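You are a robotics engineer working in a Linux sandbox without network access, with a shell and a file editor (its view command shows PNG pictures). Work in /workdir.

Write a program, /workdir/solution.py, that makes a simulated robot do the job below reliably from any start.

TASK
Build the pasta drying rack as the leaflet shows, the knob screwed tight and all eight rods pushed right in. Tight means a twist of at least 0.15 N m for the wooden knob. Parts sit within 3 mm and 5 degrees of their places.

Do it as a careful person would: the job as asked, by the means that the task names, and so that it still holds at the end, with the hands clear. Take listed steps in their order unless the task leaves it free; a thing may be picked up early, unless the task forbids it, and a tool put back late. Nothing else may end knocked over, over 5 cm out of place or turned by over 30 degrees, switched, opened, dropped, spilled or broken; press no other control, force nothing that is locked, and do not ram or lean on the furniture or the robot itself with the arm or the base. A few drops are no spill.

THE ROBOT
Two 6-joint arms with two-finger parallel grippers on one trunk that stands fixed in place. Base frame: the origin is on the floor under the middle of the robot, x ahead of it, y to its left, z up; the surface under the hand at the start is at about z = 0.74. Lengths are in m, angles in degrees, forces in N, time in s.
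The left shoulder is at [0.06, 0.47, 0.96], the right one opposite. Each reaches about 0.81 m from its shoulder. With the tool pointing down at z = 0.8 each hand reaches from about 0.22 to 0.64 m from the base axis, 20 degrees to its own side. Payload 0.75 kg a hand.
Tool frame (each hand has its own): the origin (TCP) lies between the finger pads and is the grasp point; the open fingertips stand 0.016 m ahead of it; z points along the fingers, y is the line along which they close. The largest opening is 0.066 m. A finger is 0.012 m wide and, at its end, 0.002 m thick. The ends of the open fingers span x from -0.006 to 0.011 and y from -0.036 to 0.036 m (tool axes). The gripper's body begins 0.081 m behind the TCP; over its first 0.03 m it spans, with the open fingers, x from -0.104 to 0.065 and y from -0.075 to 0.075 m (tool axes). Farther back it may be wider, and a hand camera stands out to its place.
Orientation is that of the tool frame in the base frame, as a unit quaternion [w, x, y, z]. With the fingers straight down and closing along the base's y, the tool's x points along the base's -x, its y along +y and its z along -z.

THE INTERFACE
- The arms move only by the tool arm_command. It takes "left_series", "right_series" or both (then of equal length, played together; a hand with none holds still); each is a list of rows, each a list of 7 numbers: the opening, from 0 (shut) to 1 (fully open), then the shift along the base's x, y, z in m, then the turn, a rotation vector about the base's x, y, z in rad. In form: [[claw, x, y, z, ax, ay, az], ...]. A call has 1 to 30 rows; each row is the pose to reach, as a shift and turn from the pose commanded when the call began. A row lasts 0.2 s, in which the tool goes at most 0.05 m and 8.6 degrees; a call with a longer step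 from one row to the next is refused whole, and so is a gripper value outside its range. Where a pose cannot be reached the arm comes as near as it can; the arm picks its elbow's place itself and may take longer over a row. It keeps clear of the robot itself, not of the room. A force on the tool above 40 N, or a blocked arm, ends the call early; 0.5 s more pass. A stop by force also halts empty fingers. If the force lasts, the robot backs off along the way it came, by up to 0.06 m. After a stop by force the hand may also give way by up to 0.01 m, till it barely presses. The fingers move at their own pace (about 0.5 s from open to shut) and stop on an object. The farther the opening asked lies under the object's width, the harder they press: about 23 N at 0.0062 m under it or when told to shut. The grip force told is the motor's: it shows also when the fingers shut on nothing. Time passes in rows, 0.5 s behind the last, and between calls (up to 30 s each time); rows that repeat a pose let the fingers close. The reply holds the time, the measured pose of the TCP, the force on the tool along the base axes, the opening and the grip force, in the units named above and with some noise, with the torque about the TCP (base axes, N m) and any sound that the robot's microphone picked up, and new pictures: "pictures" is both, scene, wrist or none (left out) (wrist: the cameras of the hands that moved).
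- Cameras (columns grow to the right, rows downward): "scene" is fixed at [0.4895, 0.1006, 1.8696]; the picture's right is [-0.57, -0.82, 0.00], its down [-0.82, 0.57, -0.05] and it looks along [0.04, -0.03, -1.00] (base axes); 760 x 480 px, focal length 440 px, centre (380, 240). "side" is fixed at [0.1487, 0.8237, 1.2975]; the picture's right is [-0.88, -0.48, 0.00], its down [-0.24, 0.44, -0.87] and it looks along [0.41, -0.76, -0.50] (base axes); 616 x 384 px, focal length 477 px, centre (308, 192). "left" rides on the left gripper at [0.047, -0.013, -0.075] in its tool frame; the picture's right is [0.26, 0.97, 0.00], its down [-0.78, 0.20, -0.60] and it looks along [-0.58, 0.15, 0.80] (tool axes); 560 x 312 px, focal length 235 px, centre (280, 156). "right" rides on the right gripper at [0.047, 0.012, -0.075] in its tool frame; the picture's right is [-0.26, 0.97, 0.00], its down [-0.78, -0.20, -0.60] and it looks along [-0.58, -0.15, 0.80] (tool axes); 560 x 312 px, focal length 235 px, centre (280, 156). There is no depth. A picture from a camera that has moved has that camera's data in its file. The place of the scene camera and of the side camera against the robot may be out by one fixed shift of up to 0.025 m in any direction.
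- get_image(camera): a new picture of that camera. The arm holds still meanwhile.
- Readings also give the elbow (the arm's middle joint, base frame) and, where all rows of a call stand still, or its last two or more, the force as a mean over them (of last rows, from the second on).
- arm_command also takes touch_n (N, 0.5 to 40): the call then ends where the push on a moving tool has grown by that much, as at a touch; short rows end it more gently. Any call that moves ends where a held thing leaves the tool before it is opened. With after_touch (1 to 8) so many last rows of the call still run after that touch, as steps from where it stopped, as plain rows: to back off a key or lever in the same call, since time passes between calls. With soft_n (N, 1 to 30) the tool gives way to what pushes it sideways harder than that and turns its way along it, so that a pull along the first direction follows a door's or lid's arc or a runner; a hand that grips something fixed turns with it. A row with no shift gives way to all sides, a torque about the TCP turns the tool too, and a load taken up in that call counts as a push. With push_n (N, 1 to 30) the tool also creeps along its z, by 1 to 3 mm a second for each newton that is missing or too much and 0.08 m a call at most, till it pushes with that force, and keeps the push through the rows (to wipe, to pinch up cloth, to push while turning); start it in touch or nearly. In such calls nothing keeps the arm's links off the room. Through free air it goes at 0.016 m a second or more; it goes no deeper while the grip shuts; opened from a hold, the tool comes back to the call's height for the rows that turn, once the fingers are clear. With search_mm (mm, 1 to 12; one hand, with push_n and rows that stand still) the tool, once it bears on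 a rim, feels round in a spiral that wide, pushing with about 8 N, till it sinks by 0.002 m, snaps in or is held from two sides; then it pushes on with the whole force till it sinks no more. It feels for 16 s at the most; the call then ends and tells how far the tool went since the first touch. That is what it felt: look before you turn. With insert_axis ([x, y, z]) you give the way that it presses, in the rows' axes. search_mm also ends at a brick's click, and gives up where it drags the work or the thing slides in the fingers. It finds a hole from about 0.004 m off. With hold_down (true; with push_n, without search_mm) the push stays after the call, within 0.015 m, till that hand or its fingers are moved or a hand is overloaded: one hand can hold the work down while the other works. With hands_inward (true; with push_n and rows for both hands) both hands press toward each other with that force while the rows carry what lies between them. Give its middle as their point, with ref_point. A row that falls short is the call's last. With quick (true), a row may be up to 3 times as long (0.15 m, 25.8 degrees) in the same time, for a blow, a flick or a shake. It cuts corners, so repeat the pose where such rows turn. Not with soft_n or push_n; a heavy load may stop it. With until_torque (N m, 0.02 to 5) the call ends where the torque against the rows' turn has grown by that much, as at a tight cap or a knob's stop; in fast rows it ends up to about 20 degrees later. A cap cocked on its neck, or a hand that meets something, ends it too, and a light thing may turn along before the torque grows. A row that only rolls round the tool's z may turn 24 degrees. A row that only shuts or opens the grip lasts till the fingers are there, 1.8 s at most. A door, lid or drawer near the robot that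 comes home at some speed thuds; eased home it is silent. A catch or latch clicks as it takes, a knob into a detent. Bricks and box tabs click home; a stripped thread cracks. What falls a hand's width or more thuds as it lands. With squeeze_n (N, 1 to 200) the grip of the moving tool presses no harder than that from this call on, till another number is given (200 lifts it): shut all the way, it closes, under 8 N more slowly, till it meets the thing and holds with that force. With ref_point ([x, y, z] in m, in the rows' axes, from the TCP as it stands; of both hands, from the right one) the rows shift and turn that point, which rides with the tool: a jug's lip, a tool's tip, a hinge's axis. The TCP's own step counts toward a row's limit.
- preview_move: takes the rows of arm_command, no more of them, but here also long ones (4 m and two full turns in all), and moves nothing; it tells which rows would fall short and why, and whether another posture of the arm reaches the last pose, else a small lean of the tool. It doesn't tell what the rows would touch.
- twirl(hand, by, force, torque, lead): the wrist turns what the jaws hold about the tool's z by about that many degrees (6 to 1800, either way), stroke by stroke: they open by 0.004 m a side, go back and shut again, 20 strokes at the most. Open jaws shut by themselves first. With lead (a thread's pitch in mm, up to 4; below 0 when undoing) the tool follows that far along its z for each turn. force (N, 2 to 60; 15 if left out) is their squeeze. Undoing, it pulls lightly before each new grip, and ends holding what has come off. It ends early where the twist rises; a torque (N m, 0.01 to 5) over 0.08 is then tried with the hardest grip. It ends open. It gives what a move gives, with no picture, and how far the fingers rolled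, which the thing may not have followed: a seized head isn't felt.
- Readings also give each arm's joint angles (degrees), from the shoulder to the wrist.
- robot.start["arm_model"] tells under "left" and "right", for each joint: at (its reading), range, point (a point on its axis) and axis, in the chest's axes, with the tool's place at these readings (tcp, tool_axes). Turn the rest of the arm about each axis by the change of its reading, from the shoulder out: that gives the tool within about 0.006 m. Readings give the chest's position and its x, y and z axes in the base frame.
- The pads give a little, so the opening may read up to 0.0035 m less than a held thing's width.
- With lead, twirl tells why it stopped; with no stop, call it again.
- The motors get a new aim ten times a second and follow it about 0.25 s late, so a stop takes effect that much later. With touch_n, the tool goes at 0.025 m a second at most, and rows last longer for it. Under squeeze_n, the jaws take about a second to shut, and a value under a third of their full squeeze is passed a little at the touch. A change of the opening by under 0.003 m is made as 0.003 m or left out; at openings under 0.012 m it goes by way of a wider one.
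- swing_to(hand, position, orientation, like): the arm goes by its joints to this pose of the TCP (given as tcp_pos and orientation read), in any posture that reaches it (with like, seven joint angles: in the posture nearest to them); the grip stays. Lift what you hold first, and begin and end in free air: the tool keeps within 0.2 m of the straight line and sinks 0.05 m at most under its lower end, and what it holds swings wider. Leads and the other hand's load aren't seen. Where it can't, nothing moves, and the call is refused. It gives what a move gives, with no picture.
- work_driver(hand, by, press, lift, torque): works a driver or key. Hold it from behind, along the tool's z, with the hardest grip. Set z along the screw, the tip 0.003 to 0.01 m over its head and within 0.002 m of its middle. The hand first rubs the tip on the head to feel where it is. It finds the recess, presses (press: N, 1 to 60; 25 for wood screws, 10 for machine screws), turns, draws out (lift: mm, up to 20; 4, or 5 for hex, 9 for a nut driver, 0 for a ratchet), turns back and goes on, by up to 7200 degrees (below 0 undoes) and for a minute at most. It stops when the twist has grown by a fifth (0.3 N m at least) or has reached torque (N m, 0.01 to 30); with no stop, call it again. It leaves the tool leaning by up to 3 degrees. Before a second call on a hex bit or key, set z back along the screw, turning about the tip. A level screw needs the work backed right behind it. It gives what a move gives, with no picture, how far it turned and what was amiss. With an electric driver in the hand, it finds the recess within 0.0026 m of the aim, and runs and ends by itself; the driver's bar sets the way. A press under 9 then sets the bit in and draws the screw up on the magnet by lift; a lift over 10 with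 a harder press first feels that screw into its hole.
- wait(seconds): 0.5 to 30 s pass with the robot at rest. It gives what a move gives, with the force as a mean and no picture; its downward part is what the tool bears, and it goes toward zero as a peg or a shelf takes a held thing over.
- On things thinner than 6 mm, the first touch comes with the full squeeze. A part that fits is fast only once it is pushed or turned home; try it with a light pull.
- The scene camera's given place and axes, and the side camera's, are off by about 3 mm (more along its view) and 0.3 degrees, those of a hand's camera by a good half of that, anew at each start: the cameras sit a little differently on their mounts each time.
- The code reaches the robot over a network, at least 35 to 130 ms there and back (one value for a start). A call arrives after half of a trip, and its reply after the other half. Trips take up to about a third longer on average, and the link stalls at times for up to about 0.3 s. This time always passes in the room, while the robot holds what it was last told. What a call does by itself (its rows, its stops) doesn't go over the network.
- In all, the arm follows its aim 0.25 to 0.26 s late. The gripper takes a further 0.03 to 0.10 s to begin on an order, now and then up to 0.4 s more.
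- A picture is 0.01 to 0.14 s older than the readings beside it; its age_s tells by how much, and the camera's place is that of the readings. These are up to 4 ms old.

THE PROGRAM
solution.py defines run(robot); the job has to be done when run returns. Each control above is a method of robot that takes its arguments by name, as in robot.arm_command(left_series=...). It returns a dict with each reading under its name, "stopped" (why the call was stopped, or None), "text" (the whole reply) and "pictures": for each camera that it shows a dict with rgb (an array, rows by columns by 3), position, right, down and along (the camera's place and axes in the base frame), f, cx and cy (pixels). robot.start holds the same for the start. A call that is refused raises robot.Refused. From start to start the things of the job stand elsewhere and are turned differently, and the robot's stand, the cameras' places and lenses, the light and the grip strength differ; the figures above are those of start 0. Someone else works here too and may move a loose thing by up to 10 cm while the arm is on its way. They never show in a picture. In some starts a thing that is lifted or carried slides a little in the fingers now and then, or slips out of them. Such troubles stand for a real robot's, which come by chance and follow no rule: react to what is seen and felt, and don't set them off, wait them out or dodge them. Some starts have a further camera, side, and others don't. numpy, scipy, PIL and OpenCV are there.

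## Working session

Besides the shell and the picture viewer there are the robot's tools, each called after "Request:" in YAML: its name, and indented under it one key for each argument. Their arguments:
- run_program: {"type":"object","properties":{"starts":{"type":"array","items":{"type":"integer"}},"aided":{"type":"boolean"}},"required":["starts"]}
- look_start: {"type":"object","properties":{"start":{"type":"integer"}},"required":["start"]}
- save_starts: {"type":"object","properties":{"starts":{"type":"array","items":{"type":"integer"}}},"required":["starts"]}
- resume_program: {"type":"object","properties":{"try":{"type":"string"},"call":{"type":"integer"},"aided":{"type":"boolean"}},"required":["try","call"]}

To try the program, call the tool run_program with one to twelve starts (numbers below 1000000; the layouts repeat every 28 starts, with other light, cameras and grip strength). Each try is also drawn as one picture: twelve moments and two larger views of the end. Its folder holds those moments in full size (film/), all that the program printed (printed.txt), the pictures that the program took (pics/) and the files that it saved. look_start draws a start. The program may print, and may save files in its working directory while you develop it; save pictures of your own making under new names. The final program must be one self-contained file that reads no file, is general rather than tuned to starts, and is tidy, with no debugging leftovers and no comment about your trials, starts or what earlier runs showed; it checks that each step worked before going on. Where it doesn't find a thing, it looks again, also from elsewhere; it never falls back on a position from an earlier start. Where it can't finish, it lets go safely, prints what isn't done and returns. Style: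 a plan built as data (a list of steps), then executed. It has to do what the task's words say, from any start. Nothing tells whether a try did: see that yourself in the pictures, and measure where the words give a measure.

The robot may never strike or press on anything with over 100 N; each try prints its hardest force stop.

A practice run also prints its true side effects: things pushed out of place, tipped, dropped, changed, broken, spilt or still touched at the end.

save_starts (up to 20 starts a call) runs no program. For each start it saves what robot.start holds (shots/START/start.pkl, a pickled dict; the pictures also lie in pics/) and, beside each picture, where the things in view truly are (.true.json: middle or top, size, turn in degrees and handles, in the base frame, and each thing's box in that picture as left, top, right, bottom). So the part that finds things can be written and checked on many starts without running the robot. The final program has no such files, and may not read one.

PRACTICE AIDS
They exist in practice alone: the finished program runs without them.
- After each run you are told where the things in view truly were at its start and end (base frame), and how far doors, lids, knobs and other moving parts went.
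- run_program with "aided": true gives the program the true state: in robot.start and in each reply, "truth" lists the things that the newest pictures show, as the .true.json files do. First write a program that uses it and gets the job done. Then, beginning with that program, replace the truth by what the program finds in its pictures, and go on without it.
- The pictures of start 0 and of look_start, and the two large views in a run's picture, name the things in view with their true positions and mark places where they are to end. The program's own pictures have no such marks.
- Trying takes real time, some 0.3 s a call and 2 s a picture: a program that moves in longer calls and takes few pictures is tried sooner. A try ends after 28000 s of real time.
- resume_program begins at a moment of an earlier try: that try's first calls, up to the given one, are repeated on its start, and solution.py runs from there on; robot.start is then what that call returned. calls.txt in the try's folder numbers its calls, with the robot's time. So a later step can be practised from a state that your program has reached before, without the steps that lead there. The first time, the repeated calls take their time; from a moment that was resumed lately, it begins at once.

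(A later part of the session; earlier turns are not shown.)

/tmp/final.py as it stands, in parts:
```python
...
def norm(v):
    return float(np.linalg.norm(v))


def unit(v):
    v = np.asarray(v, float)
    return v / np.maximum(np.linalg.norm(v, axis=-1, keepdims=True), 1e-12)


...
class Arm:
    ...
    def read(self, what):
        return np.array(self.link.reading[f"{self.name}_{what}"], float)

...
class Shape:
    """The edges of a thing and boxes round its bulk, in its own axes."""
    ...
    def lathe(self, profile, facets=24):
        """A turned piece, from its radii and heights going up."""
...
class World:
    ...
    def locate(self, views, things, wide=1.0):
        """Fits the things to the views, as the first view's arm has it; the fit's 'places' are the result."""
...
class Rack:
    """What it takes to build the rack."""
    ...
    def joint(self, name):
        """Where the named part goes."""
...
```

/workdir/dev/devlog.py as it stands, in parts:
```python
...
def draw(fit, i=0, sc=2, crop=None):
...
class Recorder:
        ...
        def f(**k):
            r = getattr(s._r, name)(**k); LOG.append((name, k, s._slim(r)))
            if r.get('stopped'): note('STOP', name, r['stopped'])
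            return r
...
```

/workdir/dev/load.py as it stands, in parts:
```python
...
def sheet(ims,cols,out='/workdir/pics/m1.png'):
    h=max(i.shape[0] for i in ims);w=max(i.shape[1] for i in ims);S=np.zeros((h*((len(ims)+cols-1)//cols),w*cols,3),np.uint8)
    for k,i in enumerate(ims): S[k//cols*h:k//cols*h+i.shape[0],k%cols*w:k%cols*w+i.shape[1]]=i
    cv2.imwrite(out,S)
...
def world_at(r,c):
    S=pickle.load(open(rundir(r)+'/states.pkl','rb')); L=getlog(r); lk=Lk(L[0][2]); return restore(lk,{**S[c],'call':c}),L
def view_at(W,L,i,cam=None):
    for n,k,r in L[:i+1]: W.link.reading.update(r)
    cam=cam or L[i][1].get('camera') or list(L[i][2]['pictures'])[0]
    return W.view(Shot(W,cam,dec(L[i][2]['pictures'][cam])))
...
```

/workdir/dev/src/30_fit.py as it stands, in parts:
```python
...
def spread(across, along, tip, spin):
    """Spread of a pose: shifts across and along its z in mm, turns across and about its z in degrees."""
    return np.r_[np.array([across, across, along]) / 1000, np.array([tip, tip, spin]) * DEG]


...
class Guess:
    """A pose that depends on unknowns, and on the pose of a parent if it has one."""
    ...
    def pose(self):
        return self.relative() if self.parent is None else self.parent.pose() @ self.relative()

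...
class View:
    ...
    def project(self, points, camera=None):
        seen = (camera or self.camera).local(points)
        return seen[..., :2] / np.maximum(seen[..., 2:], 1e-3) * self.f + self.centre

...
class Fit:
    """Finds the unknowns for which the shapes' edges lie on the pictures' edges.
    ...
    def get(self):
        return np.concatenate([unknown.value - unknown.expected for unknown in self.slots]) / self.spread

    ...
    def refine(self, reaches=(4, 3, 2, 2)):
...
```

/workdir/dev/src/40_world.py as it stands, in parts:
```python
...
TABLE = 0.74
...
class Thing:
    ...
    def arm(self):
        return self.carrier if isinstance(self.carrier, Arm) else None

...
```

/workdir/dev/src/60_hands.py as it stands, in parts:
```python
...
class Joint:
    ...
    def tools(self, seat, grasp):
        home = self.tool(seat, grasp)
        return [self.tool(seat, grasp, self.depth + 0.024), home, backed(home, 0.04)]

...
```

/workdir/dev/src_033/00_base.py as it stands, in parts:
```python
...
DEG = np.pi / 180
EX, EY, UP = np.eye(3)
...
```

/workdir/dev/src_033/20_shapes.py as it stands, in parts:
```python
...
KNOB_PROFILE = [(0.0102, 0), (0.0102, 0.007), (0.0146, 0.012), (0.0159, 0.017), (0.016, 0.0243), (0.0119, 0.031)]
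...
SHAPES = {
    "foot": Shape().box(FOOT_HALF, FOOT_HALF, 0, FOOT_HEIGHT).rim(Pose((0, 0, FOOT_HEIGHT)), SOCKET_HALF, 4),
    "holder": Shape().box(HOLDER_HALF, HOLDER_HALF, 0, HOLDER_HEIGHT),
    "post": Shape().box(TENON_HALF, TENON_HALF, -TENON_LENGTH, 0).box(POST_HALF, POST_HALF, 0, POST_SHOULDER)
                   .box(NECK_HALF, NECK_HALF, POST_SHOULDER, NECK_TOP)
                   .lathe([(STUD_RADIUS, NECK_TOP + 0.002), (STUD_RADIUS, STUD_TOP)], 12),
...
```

```bash
cd /workdir; cat > dev/t36.py <<'E'
exec(open('/workdir/dev/load.py').read())
def note(*a): pass
D=pickle.load(open('/tmp/knobs.pkl','rb'))
ims=[]
sel=sorted(D,key=lambda d:np.arcsin(unit(d[2].camera.p-d[3]((0,0,.016)))[2]))[:6]
for s,i,v,P in sel:
    eye=v.camera.p; side=unit(np.cross(UP,eye-P.p))
    el=np.arcsin(unit(eye-P((0,0,.016)))[2])/DEG
    print(s,i,round(el),round(norm(eye-P.p)*1e3),(P.p[2]-TABLE)*1e3)
    u=np.arange(-22,22,0.1)/1e3; w=np.arange(38,-7,-0.1)/1e3
    pts=P.p+u[None,:,None]*side+w[:,None,None]*UP
    px=v.project(pts).astype(np.float32)
    im=cv2.remap(v.image,px[...,0],px[...,1],cv2.INTER_CUBIC)
    im=(255*(np.clip(im,0,255)/255.)**.6).astype(np.uint8)[...,::-1].copy()
    for r,z in KNOB_PROFILE:
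        for sg in (1,-1): cv2.circle(im,(int(220+sg*r*1e4),int(380-z*1e4)),2,(0,255,0),-1)
    ims.append(im)
sheet(ims,3)
E
OMP_NUM_THREADS=1 python3 dev/t36.py
```

```text
181 391 13 104 -0.9540399488707774
170 465 14 106 0.3000288701294762
181 389 22 129 -1.073034914343629
168 613 24 103 -3.8222301008351556
170 459 24 130 0.6955670780186551
185 288 28 109 -1.2425860595919325
```

View /workdir/pics/m1.png

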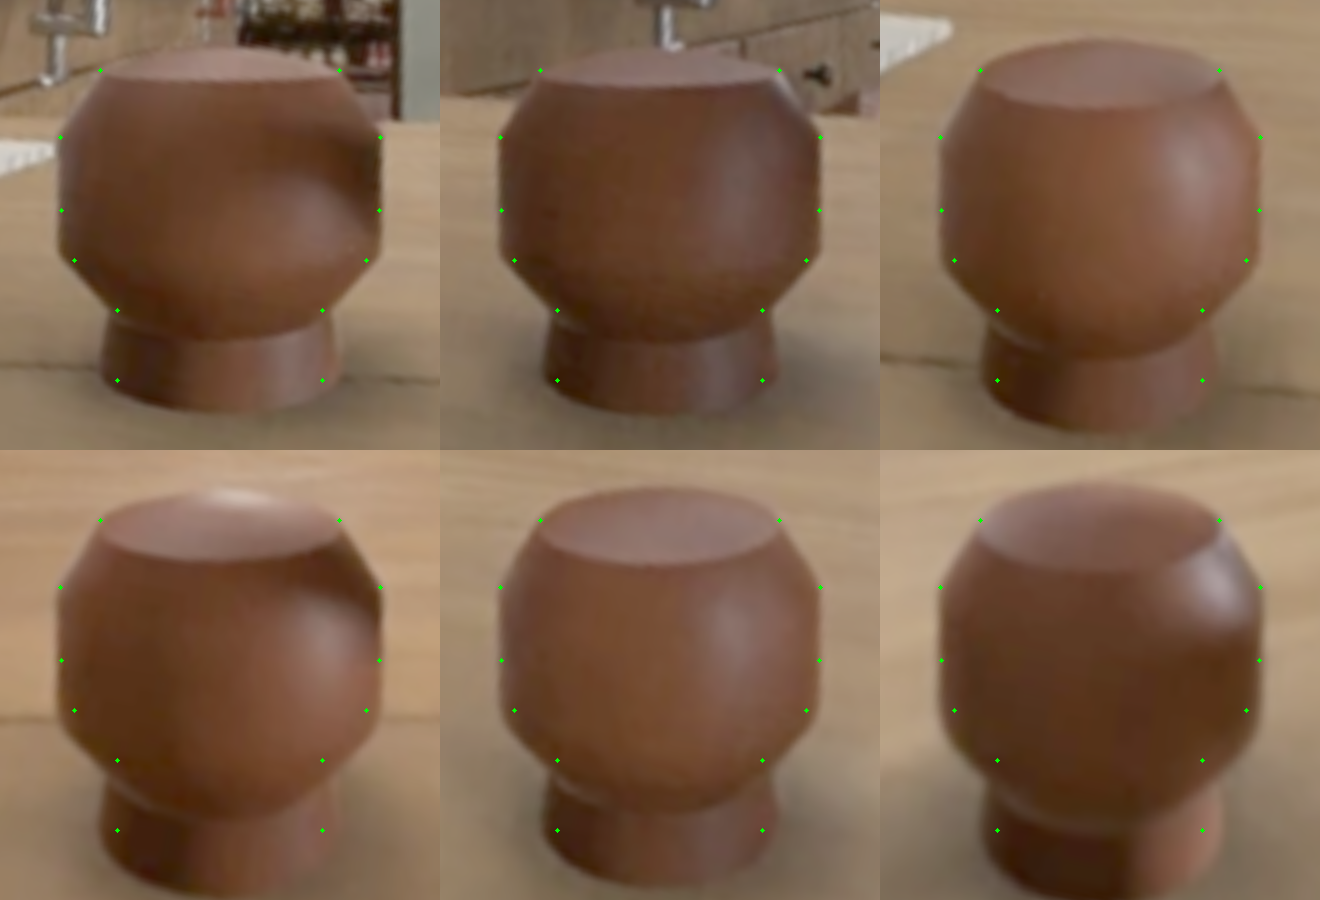

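```bash
cd /workdir; cat > dev/t37.py <<'E'
exec(open('/workdir/dev/load.py').read())
def note(*a): pass
D=pickle.load(open('/tmp/knobs.pkl','rb'))
def sc(prof,verbose=False):
    sh=Shape().lathe([(r/1e3,z/1e3) for r,z in prof]); S=[];M=[];Z=[]
    for s,i,v,P in D:
        g=Guess(P,spread(3,2,0.3,0)); f=Fit([(v,Guess(v.camera),[('k',sh,g)])]).refine((4,3,2,2))
        S.append(f.score); M.append(f.match['k']); Z.append((g.pose().p[2]-TABLE)*1e3)
    return round(np.mean(S),1),round(np.mean(M),3),round(min(M),2),round(np.mean(Z),2),round(np.std(Z),2)
print(sc([(r*1e3,z*1e3) for r,z in KNOB_PROFILE]))
base=np.array([(12,0),(11,7),(16,13),(16,24),(12,31)],float)
print(sc(base))
for k in [(0,0),(1,0),(1,1),(2,1),(3,1),(4,0),(4,1)]:
    out=[]
    for d in (-1,-.5,.5,1):
        b=base.copy(); b[k]+=d*(0.6 if k[1]==0 else 1); out.append(sc(b)[0])
    print(k,out)
E
OMP_NUM_THREADS=1 python3 dev/t37.py
```

```text
(np.float64(48.1), np.float64(0.686), 0.55, np.float64(-1.95), np.float64(1.28))
(np.float64(41.9), np.float64(0.613), 0.53, np.float64(-2.88), np.float64(1.56))
(0, 0) [np.float64(44.7), np.float64(43.4), np.float64(40.3), np.float64(39.2)]
(1, 0) [np.float64(42.1), np.float64(42.0), np.float64(40.5), np.float64(40.6)]
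(1, 1) [np.float64(40.4), np.float64(40.6), np.float64(42.9), np.float64(43.2)]
(2, 1) [np.float64(37.8), np.float64(39.7), np.float64(43.5), np.float64(43.9)]
(3, 1) [np.float64(37.8), np.float64(39.7), np.float64(43.5), np.float64(44.7)]
(4, 0) [np.float64(32.5), np.float64(36.1), np.float64(43.0), np.float64(38.5)]
(4, 1) [np.float64(51.4), np.float64(48.4), np.float64(35.8), np.float64(31.7)]
```

```bash
cd /workdir; cat > dev/t37.py <<'E'
exec(open('/workdir/dev/load.py').read())
def note(*a): pass
D=pickle.load(open('/tmp/knobs.pkl','rb'))
def sc(prof,verbose=False):
    sh=Shape().lathe([(r/1e3,z/1e3) for r,z in prof]); S=[];M=[];Z=[]
    for s,i,v,P in D:
        g=Guess(P,spread(3,2,0.3,0)); f=Fit([(v,Guess(v.camera),[('k',sh,g)])]).refine((4,3,2,2))
        S.append(f.score); M.append(f.match['k']); Z.append((g.pose().p[2]-TABLE)*1e3)
    return [float(x) for x in (round(np.mean(S),1),round(np.mean(M),3),round(min(M),2),round(np.mean(Z),2),round(np.std(Z),2))]
base=np.array([(12,0),(11,6),(16,12),(16,23),(12,30)],float)
best=sc(base); print(best)
for step in (.8,.4,.2):
  for rep in range(2):
    for k in [(0,0),(1,0),(1,1),(2,1),(3,1),(4,0),(4,1)]:
        for d in (-1,1):
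            b=base.copy(); b[k]+=d*step; s=sc(b)
            if s[0]>best[0]: best,base=s,b; break
    print(step,base.tolist(),best,flush=True)
E
OMP_NUM_THREADS=1 timeout 550 python3 dev/t37.py
```

```text
[48.1, 0.672, 0.35, -2.07, 1.46]
0.8 [[12.0, 0.0], [10.2, 6.0], [16.0, 12.0], [16.0, 23.8], [12.0, 29.2]] [51.7, 0.686, 0.36, -1.25, 1.44]
0.8 [[12.0, 0.0], [11.0, 6.0], [16.0, 12.0], [16.0, 23.0], [12.0, 29.2]] [53.2, 0.7, 0.37, -1.08, 1.32]
0.4 [[12.0, 0.0], [11.0, 6.0], [16.0, 12.0], [16.0, 23.0], [12.0, 29.2]] [53.2, 0.7, 0.37, -1.08, 1.32]
0.4 [[12.0, 0.0], [11.0, 6.0], [16.0, 12.0], [16.0, 23.0], [12.0, 29.2]] [53.2, 0.7, 0.37, -1.08, 1.32]
0.2 [[12.0, 0.0], [11.0, 6.0], [16.0, 12.0], [16.0, 23.0], [12.0, 29.2]] [53.2, 0.7, 0.37, -1.08, 1.32]
0.2 [[12.0, 0.0], [11.0, 6.0], [16.0, 12.0], [16.0, 23.0], [12.0, 29.2]] [53.2, 0.7, 0.37, -1.08, 1.32]
```

```bash
cd /workdir; grep -h "tight" runs/033*/notes.txt | grep -v STEP; grep -B8 "\] tight" runs/033_start171/notes.txt | cut -c1-250; sed -n 1,80p dev/devlog.py
```

```text
[761] tight [ -0.37  -0.27 237.21]
[761] CHECKPOINT screw the knob tight 761
[619] tight [ -0.2   -0.31 237.51]
[619] CHECKPOINT screw the knob tight 619
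[530] tight [  0.4    0.15 237.55]
[530] CHECKPOINT screw the knob tight 530
[407] tight [  0.03   0.01 237.95]
[407] CHECKPOINT screw the knob tight 407
[386] tight [  0.77   0.25 237.46]
[386] CHECKPOINT screw the knob tight 386
[567] tight [  0.53  -0.6  237.56]
[567] CHECKPOINT screw the knob tight 567
[420] tight [  0.38   1.34 239.28]
[420] CHECKPOINT screw the knob tight 420
[476] tight [ -0.56  -0.75 237.92]
[476] CHECKPOINT screw the knob tight 476
[409] tight [  0.02  -0.22 238.01]
[409] CHECKPOINT screw the knob tight 409
[461] tight [  1.51   0.93 238.82]
[461] CHECKPOINT screw the knob tight 461
[367] tight [  0.01  -1.4  238.36]
[367] CHECKPOINT screw the knob tight 367
[428] tight [  0.69   0.19 237.33]
[428] CHECKPOINT screw the knob tight 428
[519] locate ['right', 'left'] 1 {'knob': (0.59, 97, [0.2, 0.1, 0.3, 0.9, -0.2, 0.0]), 'dark hub': (0.72, 229, [-0.0, 0.2, -0.0, -0.0, -0.0, 0.1]), 'spacer': (0.86, 28, [0.0, 0.0, 0.0, -0.0, 0.0, -0.1]), 'pale hub': (0.83, 129, [0.1, -0.0, -0.0, 0.0,
[520] settle 0 [0.91 0.09 0.79]
[523] turn -103 False 0.06
[524] STOP arm_command stopped in row 6 (right hand): the torque grew by the amount asked; the commanded pose is now the measured one
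[525] turn -75 True 0.01
[527] stroke 7 238.7 [np.float64(0.3)] ([0.336, -0.078, 1.018], -170.0, 0) ([0.336, -0.078, 0.752], 45.0, 0)
[530] locate ['right', 'left'] 1 {'knob': (0.53, 78, [-0.2, 0.2, -1.1, -0.5, -0.6, 0.0]), 'dark hub': (0.8, 254, [-0.1, -0.1, -0.1, -0.1, -0.1, -0.1]), 'spacer': (0.86, 28, [0.0, 0.1, -0.1, -0.0, 0.0, -0.2]), 'pale hub': (0.87, 146, [-0.1, 0.0, 0.0, 
[530] locate ['right', 'left'] 3 {'knob': (0.53, 78, [-0.1, 0.2, -1.3, -0.5, -0.6, 0.0]), 'dark hub': (0.8, 255, [-0.1, -0.1, -0.3, -0.0, -0.1, -0.1]), 'spacer': (0.86, 28, [-0.0, 0.1, -0.2, -0.1, -0.0, -0.1]), 'pale hub': (0.86, 145, [-0.1, -0.0, -0
[530] tight [  0.4    0.15 237.55]


# ---- development logging (not part of the final program)
import pickle, time, traceback, os, base64, zlib
np.set_printoptions(precision=2, suppress=True, linewidth=200)
LOG = []
_TXT = []
_FITS = []
def note(*a):
    _TXT.append(f"[{len(LOG)-1}] " + " ".join(str(x) for x in a))
def draw(fit, i=0, sc=2, crop=None):
    view, camera, bodies = fit.sightings[i]
    px, n, *_ = fit.samples(view, camera, bodies, 3)
    im = cv2.resize(view.image.clip(0, 255).astype(np.uint8)[..., ::-1], None, fx=sc, fy=sc, interpolation=cv2.INTER_CUBIC)
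    if len(px):
        d, c = view.find_edges(px, n, 2)
        for p, dd, cc in zip(px, d, c):
            cv2.circle(im, tuple(np.round((p + .5) * sc - .5).astype(int)), 0 if sc < 2 else 1, (0, 255, 0) if cc > .4 and abs(dd) < .8 else (255, 0, 255), -1)
        if crop:
            m = np.clip((px.mean(0) * sc - np.array(crop) / 2), 0, np.array(im.shape[1::-1]) - crop).astype(int); im = im[m[1]:m[1] + crop[1], m[0]:m[0] + crop[0]]
    elif crop: im = im[:crop[1], :crop[0]]
    return im
def keep_fit(fit, tag):
    for i in range(len(fit.sightings)):
        im = draw(fit, i, 2); cv2.putText(im, f'{len(LOG)-1} {tag}', (5, 30), 0, 1, (0, 255, 255), 2)
        _FITS.append((len(LOG) - 1, tag, cv2.imencode('.jpg', im, [cv2.IMWRITE_JPEG_QUALITY, 50])[1].tobytes()))
class Recorder:
    def __init__(s, robot):
        s._r = robot; s.start = robot.start; s.Refused = robot.Refused
        LOG.append(('start', {}, s._slim(robot.start)))
    def _slim(s, r):
        r = dict(r)
        r['pictures'] = {k: {**{a: b for a, b in v.items() if a != 'rgb'}, 'png': cv2.imencode('.webp', v['rgb'], [cv2.IMWRITE_WEBP_QUALITY, 93])[1].tobytes()} for k, v in r.get('pictures', {}).items()}
        return r
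    def __getattr__(s, name):
        def f(**k):
            r = getattr(s._r, name)(**k); LOG.append((name, k, s._slim(r)))
            if r.get('stopped'): note('STOP', name, r['stopped'])
            return r
        return f
def _flat(o):
    if isinstance(o, Pose): return ('P', o.p.tolist(), o.R.tolist())
    if isinstance(o, np.ndarray): return ('A', o.tolist())
    if isinstance(o, Arm): return ('arm', o.name)
    if isinstance(o, Thing): return ('thing', o.name)
    if isinstance(o, dict): return ('D', [(_flat(k), _flat(v)) for k, v in o.items()])
    if isinstance(o, (list, tuple)): return ('L', [_flat(v) for v in o])
    return ('V', o.item() if isinstance(o, np.generic) else o)
def _unflat(t, W):
    k = t[0]
    return Pose(t[1], t[2]) if k == 'P' else np.array(t[1]) if k == 'A' else W.arms[t[1]] if k == 'arm' else W.things[t[1]] if k == 'thing' else \
        {_unflat(a, W): _unflat(b, W) for a, b in t[1]} if k == 'D' else [_unflat(v, W) for v in t[1]] if k == 'L' else t[1]
STATES = {}
def checkpoint(W, tag):
    skip = ('link', 'chain', 'shape', 'arms', 'things')
    f = lambda o: {k: _flat(v) for k, v in vars(o).items() if k not in skip}
    STATES[len(LOG) - 1 + CALL0[0]] = dict(tag=tag, world=f(W), arms={h: f(a) for h, a in W.arms.items()}, things={n: f(t) for n, t in W.things.items()},
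                                model={k: W.link.reading[k] for k in ('arm_model', 'chest position')})
    note('CHECKPOINT', tag, len(LOG) - 1 + CALL0[0]); open('notes.txt', 'w').write("\n".join(_TXT) + "\n")
CALL0 = [0]
def restore(link, S):
    CALL0[0] = S['call']; link.reading.update(S['model'])
    W = World.__new__(World); W.link = link; W.arms = {h: Arm(link, h) for h in HANDS}; W.things = {n: Thing(n, Pose()) for n in S['things']}
    for o, d in [(W, S['world'])] + [(W.arms[h], S['arms'][h]) for h in HANDS] + [(W.things[n], d) for n, d in S['things'].items()]:
        for k, v in d.items():
            if k != 'arm': setattr(o, k, _unflat(v, W))
    return W
def truth_things(T):
    out = {}; rods = []
    for t in T:
        n = t['name']; p = np.array(t['centre']); R = rz(t['yaw'] * DEG)
        if n in ('rod rest', 'post holder'): continue
        if n == 'rod': rods.append(Pose(p, R @ rx(np.pi / 2))); continue
        n = {'marble foot': 'foot', 'square post': 'post', 'green spacer': 'spacer', 'wooden knob': 'knob'}.get(n, n)
        p[2] = .77 if n == 'post' else .74; out[n] = Pose(p, R)
    if 'post' in out: out['holder'] = out['post'].shifted(-.03 * UP)
    rods.sort(key=lambda P: -P.p[1])
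    for i, P in enumerate(rods): out[f'rod {i+1}'] = P
    for i in range(len(rods) // 4):
        g = rods[4 * i:4 * i + 4]; out[f'rest {i+1}'] = Pose(np.mean([P.p for P in g], 0) * (1, 1, 0) + .74 * UP, rz(heading(g[0].R[:, 2])))
```

```bash
cd /workdir; for d in runs/033*; do grep -h "shortfall knob" $d/notes.txt | tail -1 | cut -c1-120; grep -h "\] stroke" $d/notes.txt | sed 's/np.float64//g' | awk '{printf "%s ", $4}'; echo; grep -h "\] stroke" $d/notes.txt | grep -o '\], *\|1\.0[0-9]*\]' | tr -d '\n'; echo; done; grep -n "KNOB\|knob" dev/src/*.py | cut -c1-170
```

```text
[640] shortfall knob [-1.14  0.29  0.71] True ([0.323, 0.075, 1.024], -135.0, 0) ([0.323, 0.075, 0.88], 149.0, 0)
244.1 243.2 242.0 241.0 240.4 239.6 239.3 237.7 
1.024]], 1.023]], 1.022]], 1.021]], 1.02]], 1.019]], 1.019]], 1.018]], 
[495] shortfall knob [-0.83  0.21  1.07] True ([0.376, 0.097, 1.024], -62.0, 0) ([0.376, 0.097, 0.88], 180.0, 0)
243.5 242.3 242.8 242.0 239.6 239.2 238.2 237.4 
1.024]], 1.023]], 1.022]], 1.021]], 1.02]], 1.019]], 1.019]], 1.018]], 
[413] shortfall knob [-1.02  0.67  1.1 ] True ([0.336, -0.078, 1.024], -158.0, 0) ([0.336, -0.078, 0.88], -135.0, 0)
244.9 242.6 243.2 241.0 239.9 239.3 238.4 238.7 
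1.024]], 1.023]], 1.022]], 1.021]], 1.02]], 1.019]], 1.019]], 1.018]], 
[288] shortfall knob [-0.45  1.43  1.53] True ([0.323, -0.076, 1.024], 86.0, 0) ([0.323, -0.076, 0.88], 174.0, 0)
245.0 243.1 242.5 241.8 241.1 240.5 239.0 238.5 
1.024]], 1.023]], 1.022]], 1.021]], 1.02]], 1.019]], 1.019]], 1.018]], 
[262] shortfall knob [-1.04  0.59  1.05] True ([0.384, -0.108, 1.024], -114.0, 0) ([0.384, -0.108, 0.88], -178.0, 0)
243.5 242.7 241.9 241.0 240.4 239.7 238.6 237.7 
1.024]], 1.023]], 1.022]], 1.021]], 1.02]], 1.019]], 1.019]], 1.018]], 
[447] shortfall knob [-1.2   0.28  0.61] True ([0.326, 0.113, 1.024], -47.0, 0) ([0.326, 0.112, 0.88], -73.0, 0)
244.5 242.3 242.9 242.2 241.3 240.6 239.7 238.9 
1.024]], 1.023]], 1.022]], 1.021]], 1.02]], 1.02]], 1.019]], 1.018]], 
[298] shortfall knob [-0.8   0.12  0.87] True ([0.326, -0.075, 1.024], 61.0, 0) ([0.326, -0.075, 0.88], -142.0, 0)
243.6 243.1 242.2 241.2 240.6 240.8 238.9 238.0 
1.024]], 1.023]], 1.022]], 1.021]], 1.02]], 1.019]], 1.019]], 1.018]], 
[356] shortfall knob [-1.29  0.48  0.35] True ([0.369, 0.18, 1.024], -140.0, 0) ([0.369, 0.18, 0.88], -72.0, 0)
243.4 243.1 242.2 241.7 240.9 240.1 239.1 237.5 
1.024]], 1.023]], 1.022]], 1.021]], 1.02]], 1.019]], 1.019]], 1.018]], 
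[289] shortfall knob [0.05 1.19 1.52] True ([0.325, -0.081, 1.024], -116.0, 0) ([0.325, -0.081, 0.88], -70.0, 0)
243.4 243.1 242.0 241.3 240.5 239.7 239.0 238.2 
1.024]], 1.023]], 1.022]], 1.021]], 1.02]], 1.019]], 1.019]], 1.018]], 
[337] shortfall knob [-0.94  1.    1.33] True ([0.316, -0.078, 1.024], -115.0, 0) ([0.316, -0.079, 0.88], 177.0, 0)
243.4 243.8 241.7 241.4 240.6 239.7 239.5 238.1 
1.024]], 1.023]], 1.022]], 1.021]], 1.02]], 1.019]], 1.019]], 1.018]], 
[243] shortfall knob [-0.82  0.97  1.97] True ([0.293, -0.065, 1.024], 49.0, 0) ([0.294, -0.065, 0.88], -180.0, 0)
244.3 243.4 242.5 241.8 241.1 239.7 239.3 238.8 
1.024]], 1.023]], 1.022]], 1.021]], 1.02]], 1.019]], 1.019]], 1.018]], 
[310] shortfall knob [-0.8   0.58  0.62] True ([0.33, 0.075, 1.024], 128.0, 0) ([0.33, 0.074, 0.88], -76.0, 0)
243.3 243.7 242.8 240.9 241.1 240.2 239.6 238.6 
1.024]], 1.023]], 1.022]], 1.021]], 1.02]], 1.019]], 1.019]], 1.018]], 
dev/src/20_shapes.py:95:KNOB_PROFILE = [(0.0102, 0), (0.0102, 0.007), (0.0146, 0.012), (0.0159, 0.017), (0.016, 0.0243), (0.0119, 0.031)]
dev/src/20_shapes.py:143:    "knob": Shape().lathe(KNOB_PROFILE),
dev/src/40_world.py:10:        "spacer": spread(0.25, 0.4, 0.5, 1.2), "knob": spread(0.5, 2, 2, 0)}
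dev/src/40_world.py:12:FAINTNESS = {"knob": 0.13}
dev/src/40_world.py:55:            swivel = 2.0 * wide if self.kind == "knob" else 0.7
dev/src/45_search.py:21:    "pale hub": [(PALE, None), BORE], "dark hub": [(REDDISH, None), BORE], "knob": [(tint((-1.4, 0.45), (0.28, 0.6), (-0.2, 0.55)), None)],
dev/src/55_lookout.py:6:ON_ITS_SIDE = {"pale hub": HUB_HALF, "dark hub": HUB_HALF, "spacer": SPACER_HALF, "knob": 0.0102,
dev/src/55_lookout.py:12:    lying = [Pose((0, 0, ON_ITS_SIDE[kind]), ry((74 if kind == "knob" else 90) * DEG))] if kind in ON_ITS_SIDE else []
dev/src/55_lookout.py:36:        groups += [(kind, {kind: Pose()}) for kind in ("spacer", "dark hub", "knob", "pale hub")]
dev/src/60_hands.py:6:          "knob": 0.032, "rod": 2 * ROD_RADIUS}
dev/src/60_hands.py:8:               "spacer": (SPACER_HEIGHT / 2,), "knob": (0.021,), "rod": (-0.025, 0.0, 0.025)}
dev/src/60_hands.py:10:             "spacer": [(0, 0, 0), (3, 15, 0), (3, -15, 0)], "knob": [(0, 0, 0), (1, 0, 0.004), (3, 0, 0.007)],
dev/src/60_hands.py:28:    if thing.kind not in ("rod", "knob"):
dev/src/60_hands.py:53:    flat = unit(y * (1, 1, 0)) if kind in ("rod", "knob") else np.sign(y) * (np.abs(y) == np.abs(y).max())
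dev/src/60_hands.py:133:        if thing.kind in ("rod", "knob"):
dev/src/65_join.py:8:SHORTFALLS = {"rod": 0.002, "knob": 0.003}
dev/src/65_join.py:225:            if joint.misfit(thing, seat)[0] < SEATED or thing.kind == "knob":
dev/src/70_rack.py:5:KNOB_REACH = 0.492
dev/src/70_rack.py:6:KNOB_LOOSE, KNOB_TIGHT = 0.2445, 0.239
dev/src/70_rack.py:10:SMALL_PARTS = ("pale hub", "dark hub", "spacer", "knob")
dev/src/70_rack.py:15:    turns = [Pose(R=rz(angle * DEG)) for angle in range(0, 360, 30 if kind in ("rod", "knob") else 90)]
dev/src/70_rack.py:16:    if kind in ("post", "knob"):
dev/src/70_rack.py:32:        """Ways (cost, points, small parts in the way, boxes swept) for the foot to come within the knob's reach."""
dev/src/70_rack.py:58:        """Slides the foot to where a hand can turn the knob from straight above."""
dev/src/70_rack.py:62:            if level_distance(foot.pose.p, world.nearest_arm(foot.pose.p).chain.shoulder) < KNOB_REACH:
dev/src/70_rack.py:86:        if name == "knob":
dev/src/70_rack.py:87:            seats = [Pose((0, 0, KNOB_LOOSE)) @ each for each in symmetries(name)]
dev/src/70_rack.py:88:            return Joint(post, seats, (0, 0, STUD_TOP), -UP, STUD_TOP - KNOB_LOOSE, 10 * DEG, stack)
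dev/src/70_rack.py:102:        """Turns the held knob towards the wrist's end angle; gives the twists felt in small steps once it is snug."""
dev/src/70_rack.py:117:    def tighten_knob(self):
dev/src/70_rack.py:118:        world, knob, joint = self.world, self.world.things["knob"], self.joint("knob")
dev/src/70_rack.py:119:        if knob.carrier is not joint.carrier:
dev/src/70_rack.py:120:            self.fit_part("knob")
dev/src/70_rack.py:121:        arm = world.nearest_arm(knob.pose.p)
dev/src/70_rack.py:125:            """The wrist wound back, with the fingers round the knob's rim."""
dev/src/70_rack.py:126:            point = joint.carrier.pose((0, 0, knob.place.p[2] + 0.029 + height))
dev/src/70_rack.py:132:        self.hands.post_hands(arm, joint, [(knob.shape, knob.pose, joint.opening)], postures)
dev/src/70_rack.py:135:            if not self.hands.watch(arm, knob, joint, (1, 3)) and stroke == 0:
dev/src/70_rack.py:136:                raise Trouble("the knob is not to be seen on the post")
dev/src/70_rack.py:140:                if not self.hands.holds(arm, knob):
dev/src/70_rack.py:142:                        knob.lose()
dev/src/70_rack.py:143:                    raise Trouble("the fingers did not close on the knob")
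dev/src/70_rack.py:144:                arm.press(arm.target, -2.5 * UP * (knob.place.p[2] > KNOB_LOOSE - 0.002))
dev/src/70_rack.py:148:            note("stroke", stroke, round(knob.place.p[2] * 1e3, 1), twists, truth_of(world, "knob"), truth_of(world, "foot"))
dev/src/70_rack.py:149:            knob.seat = Pose((0, 0, max(KNOB_TIGHT, knob.seat.p[2] - 0.0008)), knob.seat.R)
dev/src/70_rack.py:152:                self.hands.watch(arm, knob, joint, (1, 3))
dev/src/70_rack.py:153:                note("tight", knob.place.p * 1e3)
dev/src/70_rack.py:154:                if knob.place.p[2] > KNOB_TIGHT + 0.0028:
dev/src/70_rack.py:155:                    raise Trouble("the knob has seized before it is down")
dev/src/70_rack.py:158:        raise Trouble("the knob does not come tight")
dev/src/70_rack.py:221:    ("set the knob on the post", Rack.fit_part, "knob"),
dev/src/70_rack.py:222:    ("screw the knob tight", Rack.tighten_knob),
```

```bash
cd /workdir; cat > dev/t38.py <<'E'
exec(open('/workdir/dev/load.py').read())
import re
def note(*a): pass
def keep_fit(*a): pass
OLD=SHAPES['knob']
def mk(p): return Shape().lathe([(r/1e3,z/1e3) for r,z in p])
NEW=mk([(12,0),(11,6),(16,12),(16,23),(12,29.2)]); NEW2=mk([(12,0),(11,6),(16,12),(16,23),(12,29.6)])
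ims=[]
for d in sorted(glob.glob('/workdir/runs/033*'))+['/workdir/runs/034_start198','/workdir/runs/034_start204']:
    txt=open(d+'/notes.txt').read(); ST=pickle.load(open(d+'/states.pkl','rb'))
    c=min(k for k in ST if ST[k]['tag']=='knob picked')
    W,L=world_at(d.split('/')[-1],c)
    calls=sorted({int(x) for x in re.findall(r"\[(\d+)\] locate \['\w+', '\w+'\] [\d.]+ \{'knob'",txt) if int(x)>c})[:1]
    K=W.things['knob']; p0=K.place; J=Rack(W).joint('knob')
    row=[d[-3:]]
    for i in calls:
        vs=[view_at(W,L,i-1),view_at(W,L,i)]
        for sh in (OLD,NEW):
            K.shape=sh
            for wide in (1,4,9):
                K.place=p0
                f=W.locate(vs,[K,*J.witnesses],wide); P=vs[0].tools[K.arm.name]@f.places[K]
                row.append(f"{f.match.get('knob',0):.2f}/{f.seen.get('knob',0):.0f} {P.lean/DEG:4.1f}")
            row.append('|')
        ims+= [draw(f,k,2,(300,300)) for k in (0,1)]
    print(*row,flush=True)
sheet(ims[:28],7)
E
OMP_NUM_THREADS=1 timeout 570 python3 dev/t38.py
```

```text
168 0.64/93  0.5 0.62/93  0.6 0.63/93  0.6 | 0.72/124  1.0 0.71/122  0.9 0.73/128  0.9 |
170 0.55/75  0.4 0.55/76  0.5 0.55/77  2.2 | 0.69/111  2.5 0.67/108  2.5 0.67/108  2.5 |
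171 0.63/94  0.7 0.58/85  0.8 0.63/95  0.7 | 0.70/116  0.4 0.71/119  0.4 0.69/115  0.4 |
172 0.60/90  0.7 0.60/91  0.8 0.63/92  0.8 | 0.66/107  0.7 0.66/108  0.7 0.68/110  0.6 |
174 0.51/83  0.5 0.51/85  0.5 0.51/84  0.6 | 0.57/101  0.3 0.54/95  0.2 0.54/94  0.5 |
181 0.57/86  2.1 0.56/84  2.0 0.55/82  1.6 | 0.66/111  0.4 0.64/108  0.5 0.66/111  0.2 |
183 0.57/82  0.9 0.58/82  0.9 0.58/82  0.8 | 0.61/93  0.9 0.62/96  0.9 0.61/95  0.9 |
185 0.58/77  1.2 0.57/77  1.3 0.59/78  1.2 | 0.68/104  0.8 0.68/104  0.9 0.67/105  0.7 |
187 0.62/89  0.9 0.60/87  0.9 0.60/85  0.9 | 0.70/108  0.5 0.70/111  0.5 0.69/107  0.5 |
189 0.61/90  0.8 0.58/88  0.6 0.62/88  0.9 | 0.62/102  1.1 0.64/102  1.1 0.63/101  1.1 |
193 0.61/89  1.0 0.60/85  1.1 0.57/80  1.4 | 0.54/85  0.5 0.60/93  0.5 0.29/50 25.9 |
195 0.54/83  0.4 0.56/82  3.0 0.50/77  5.4 | 0.67/117  0.4 0.66/117  0.4 0.66/119  0.4 |
198 0.49/51  2.2 0.49/51  3.6 0.50/49  8.3 | 0.39/52  1.0 0.62/94 13.3 0.58/90 14.3 |
204 0.65/88  0.7 0.66/89  1.2 0.63/85  1.2 | 0.67/99  1.5 0.67/102  1.5 0.66/99  1.5 |
```

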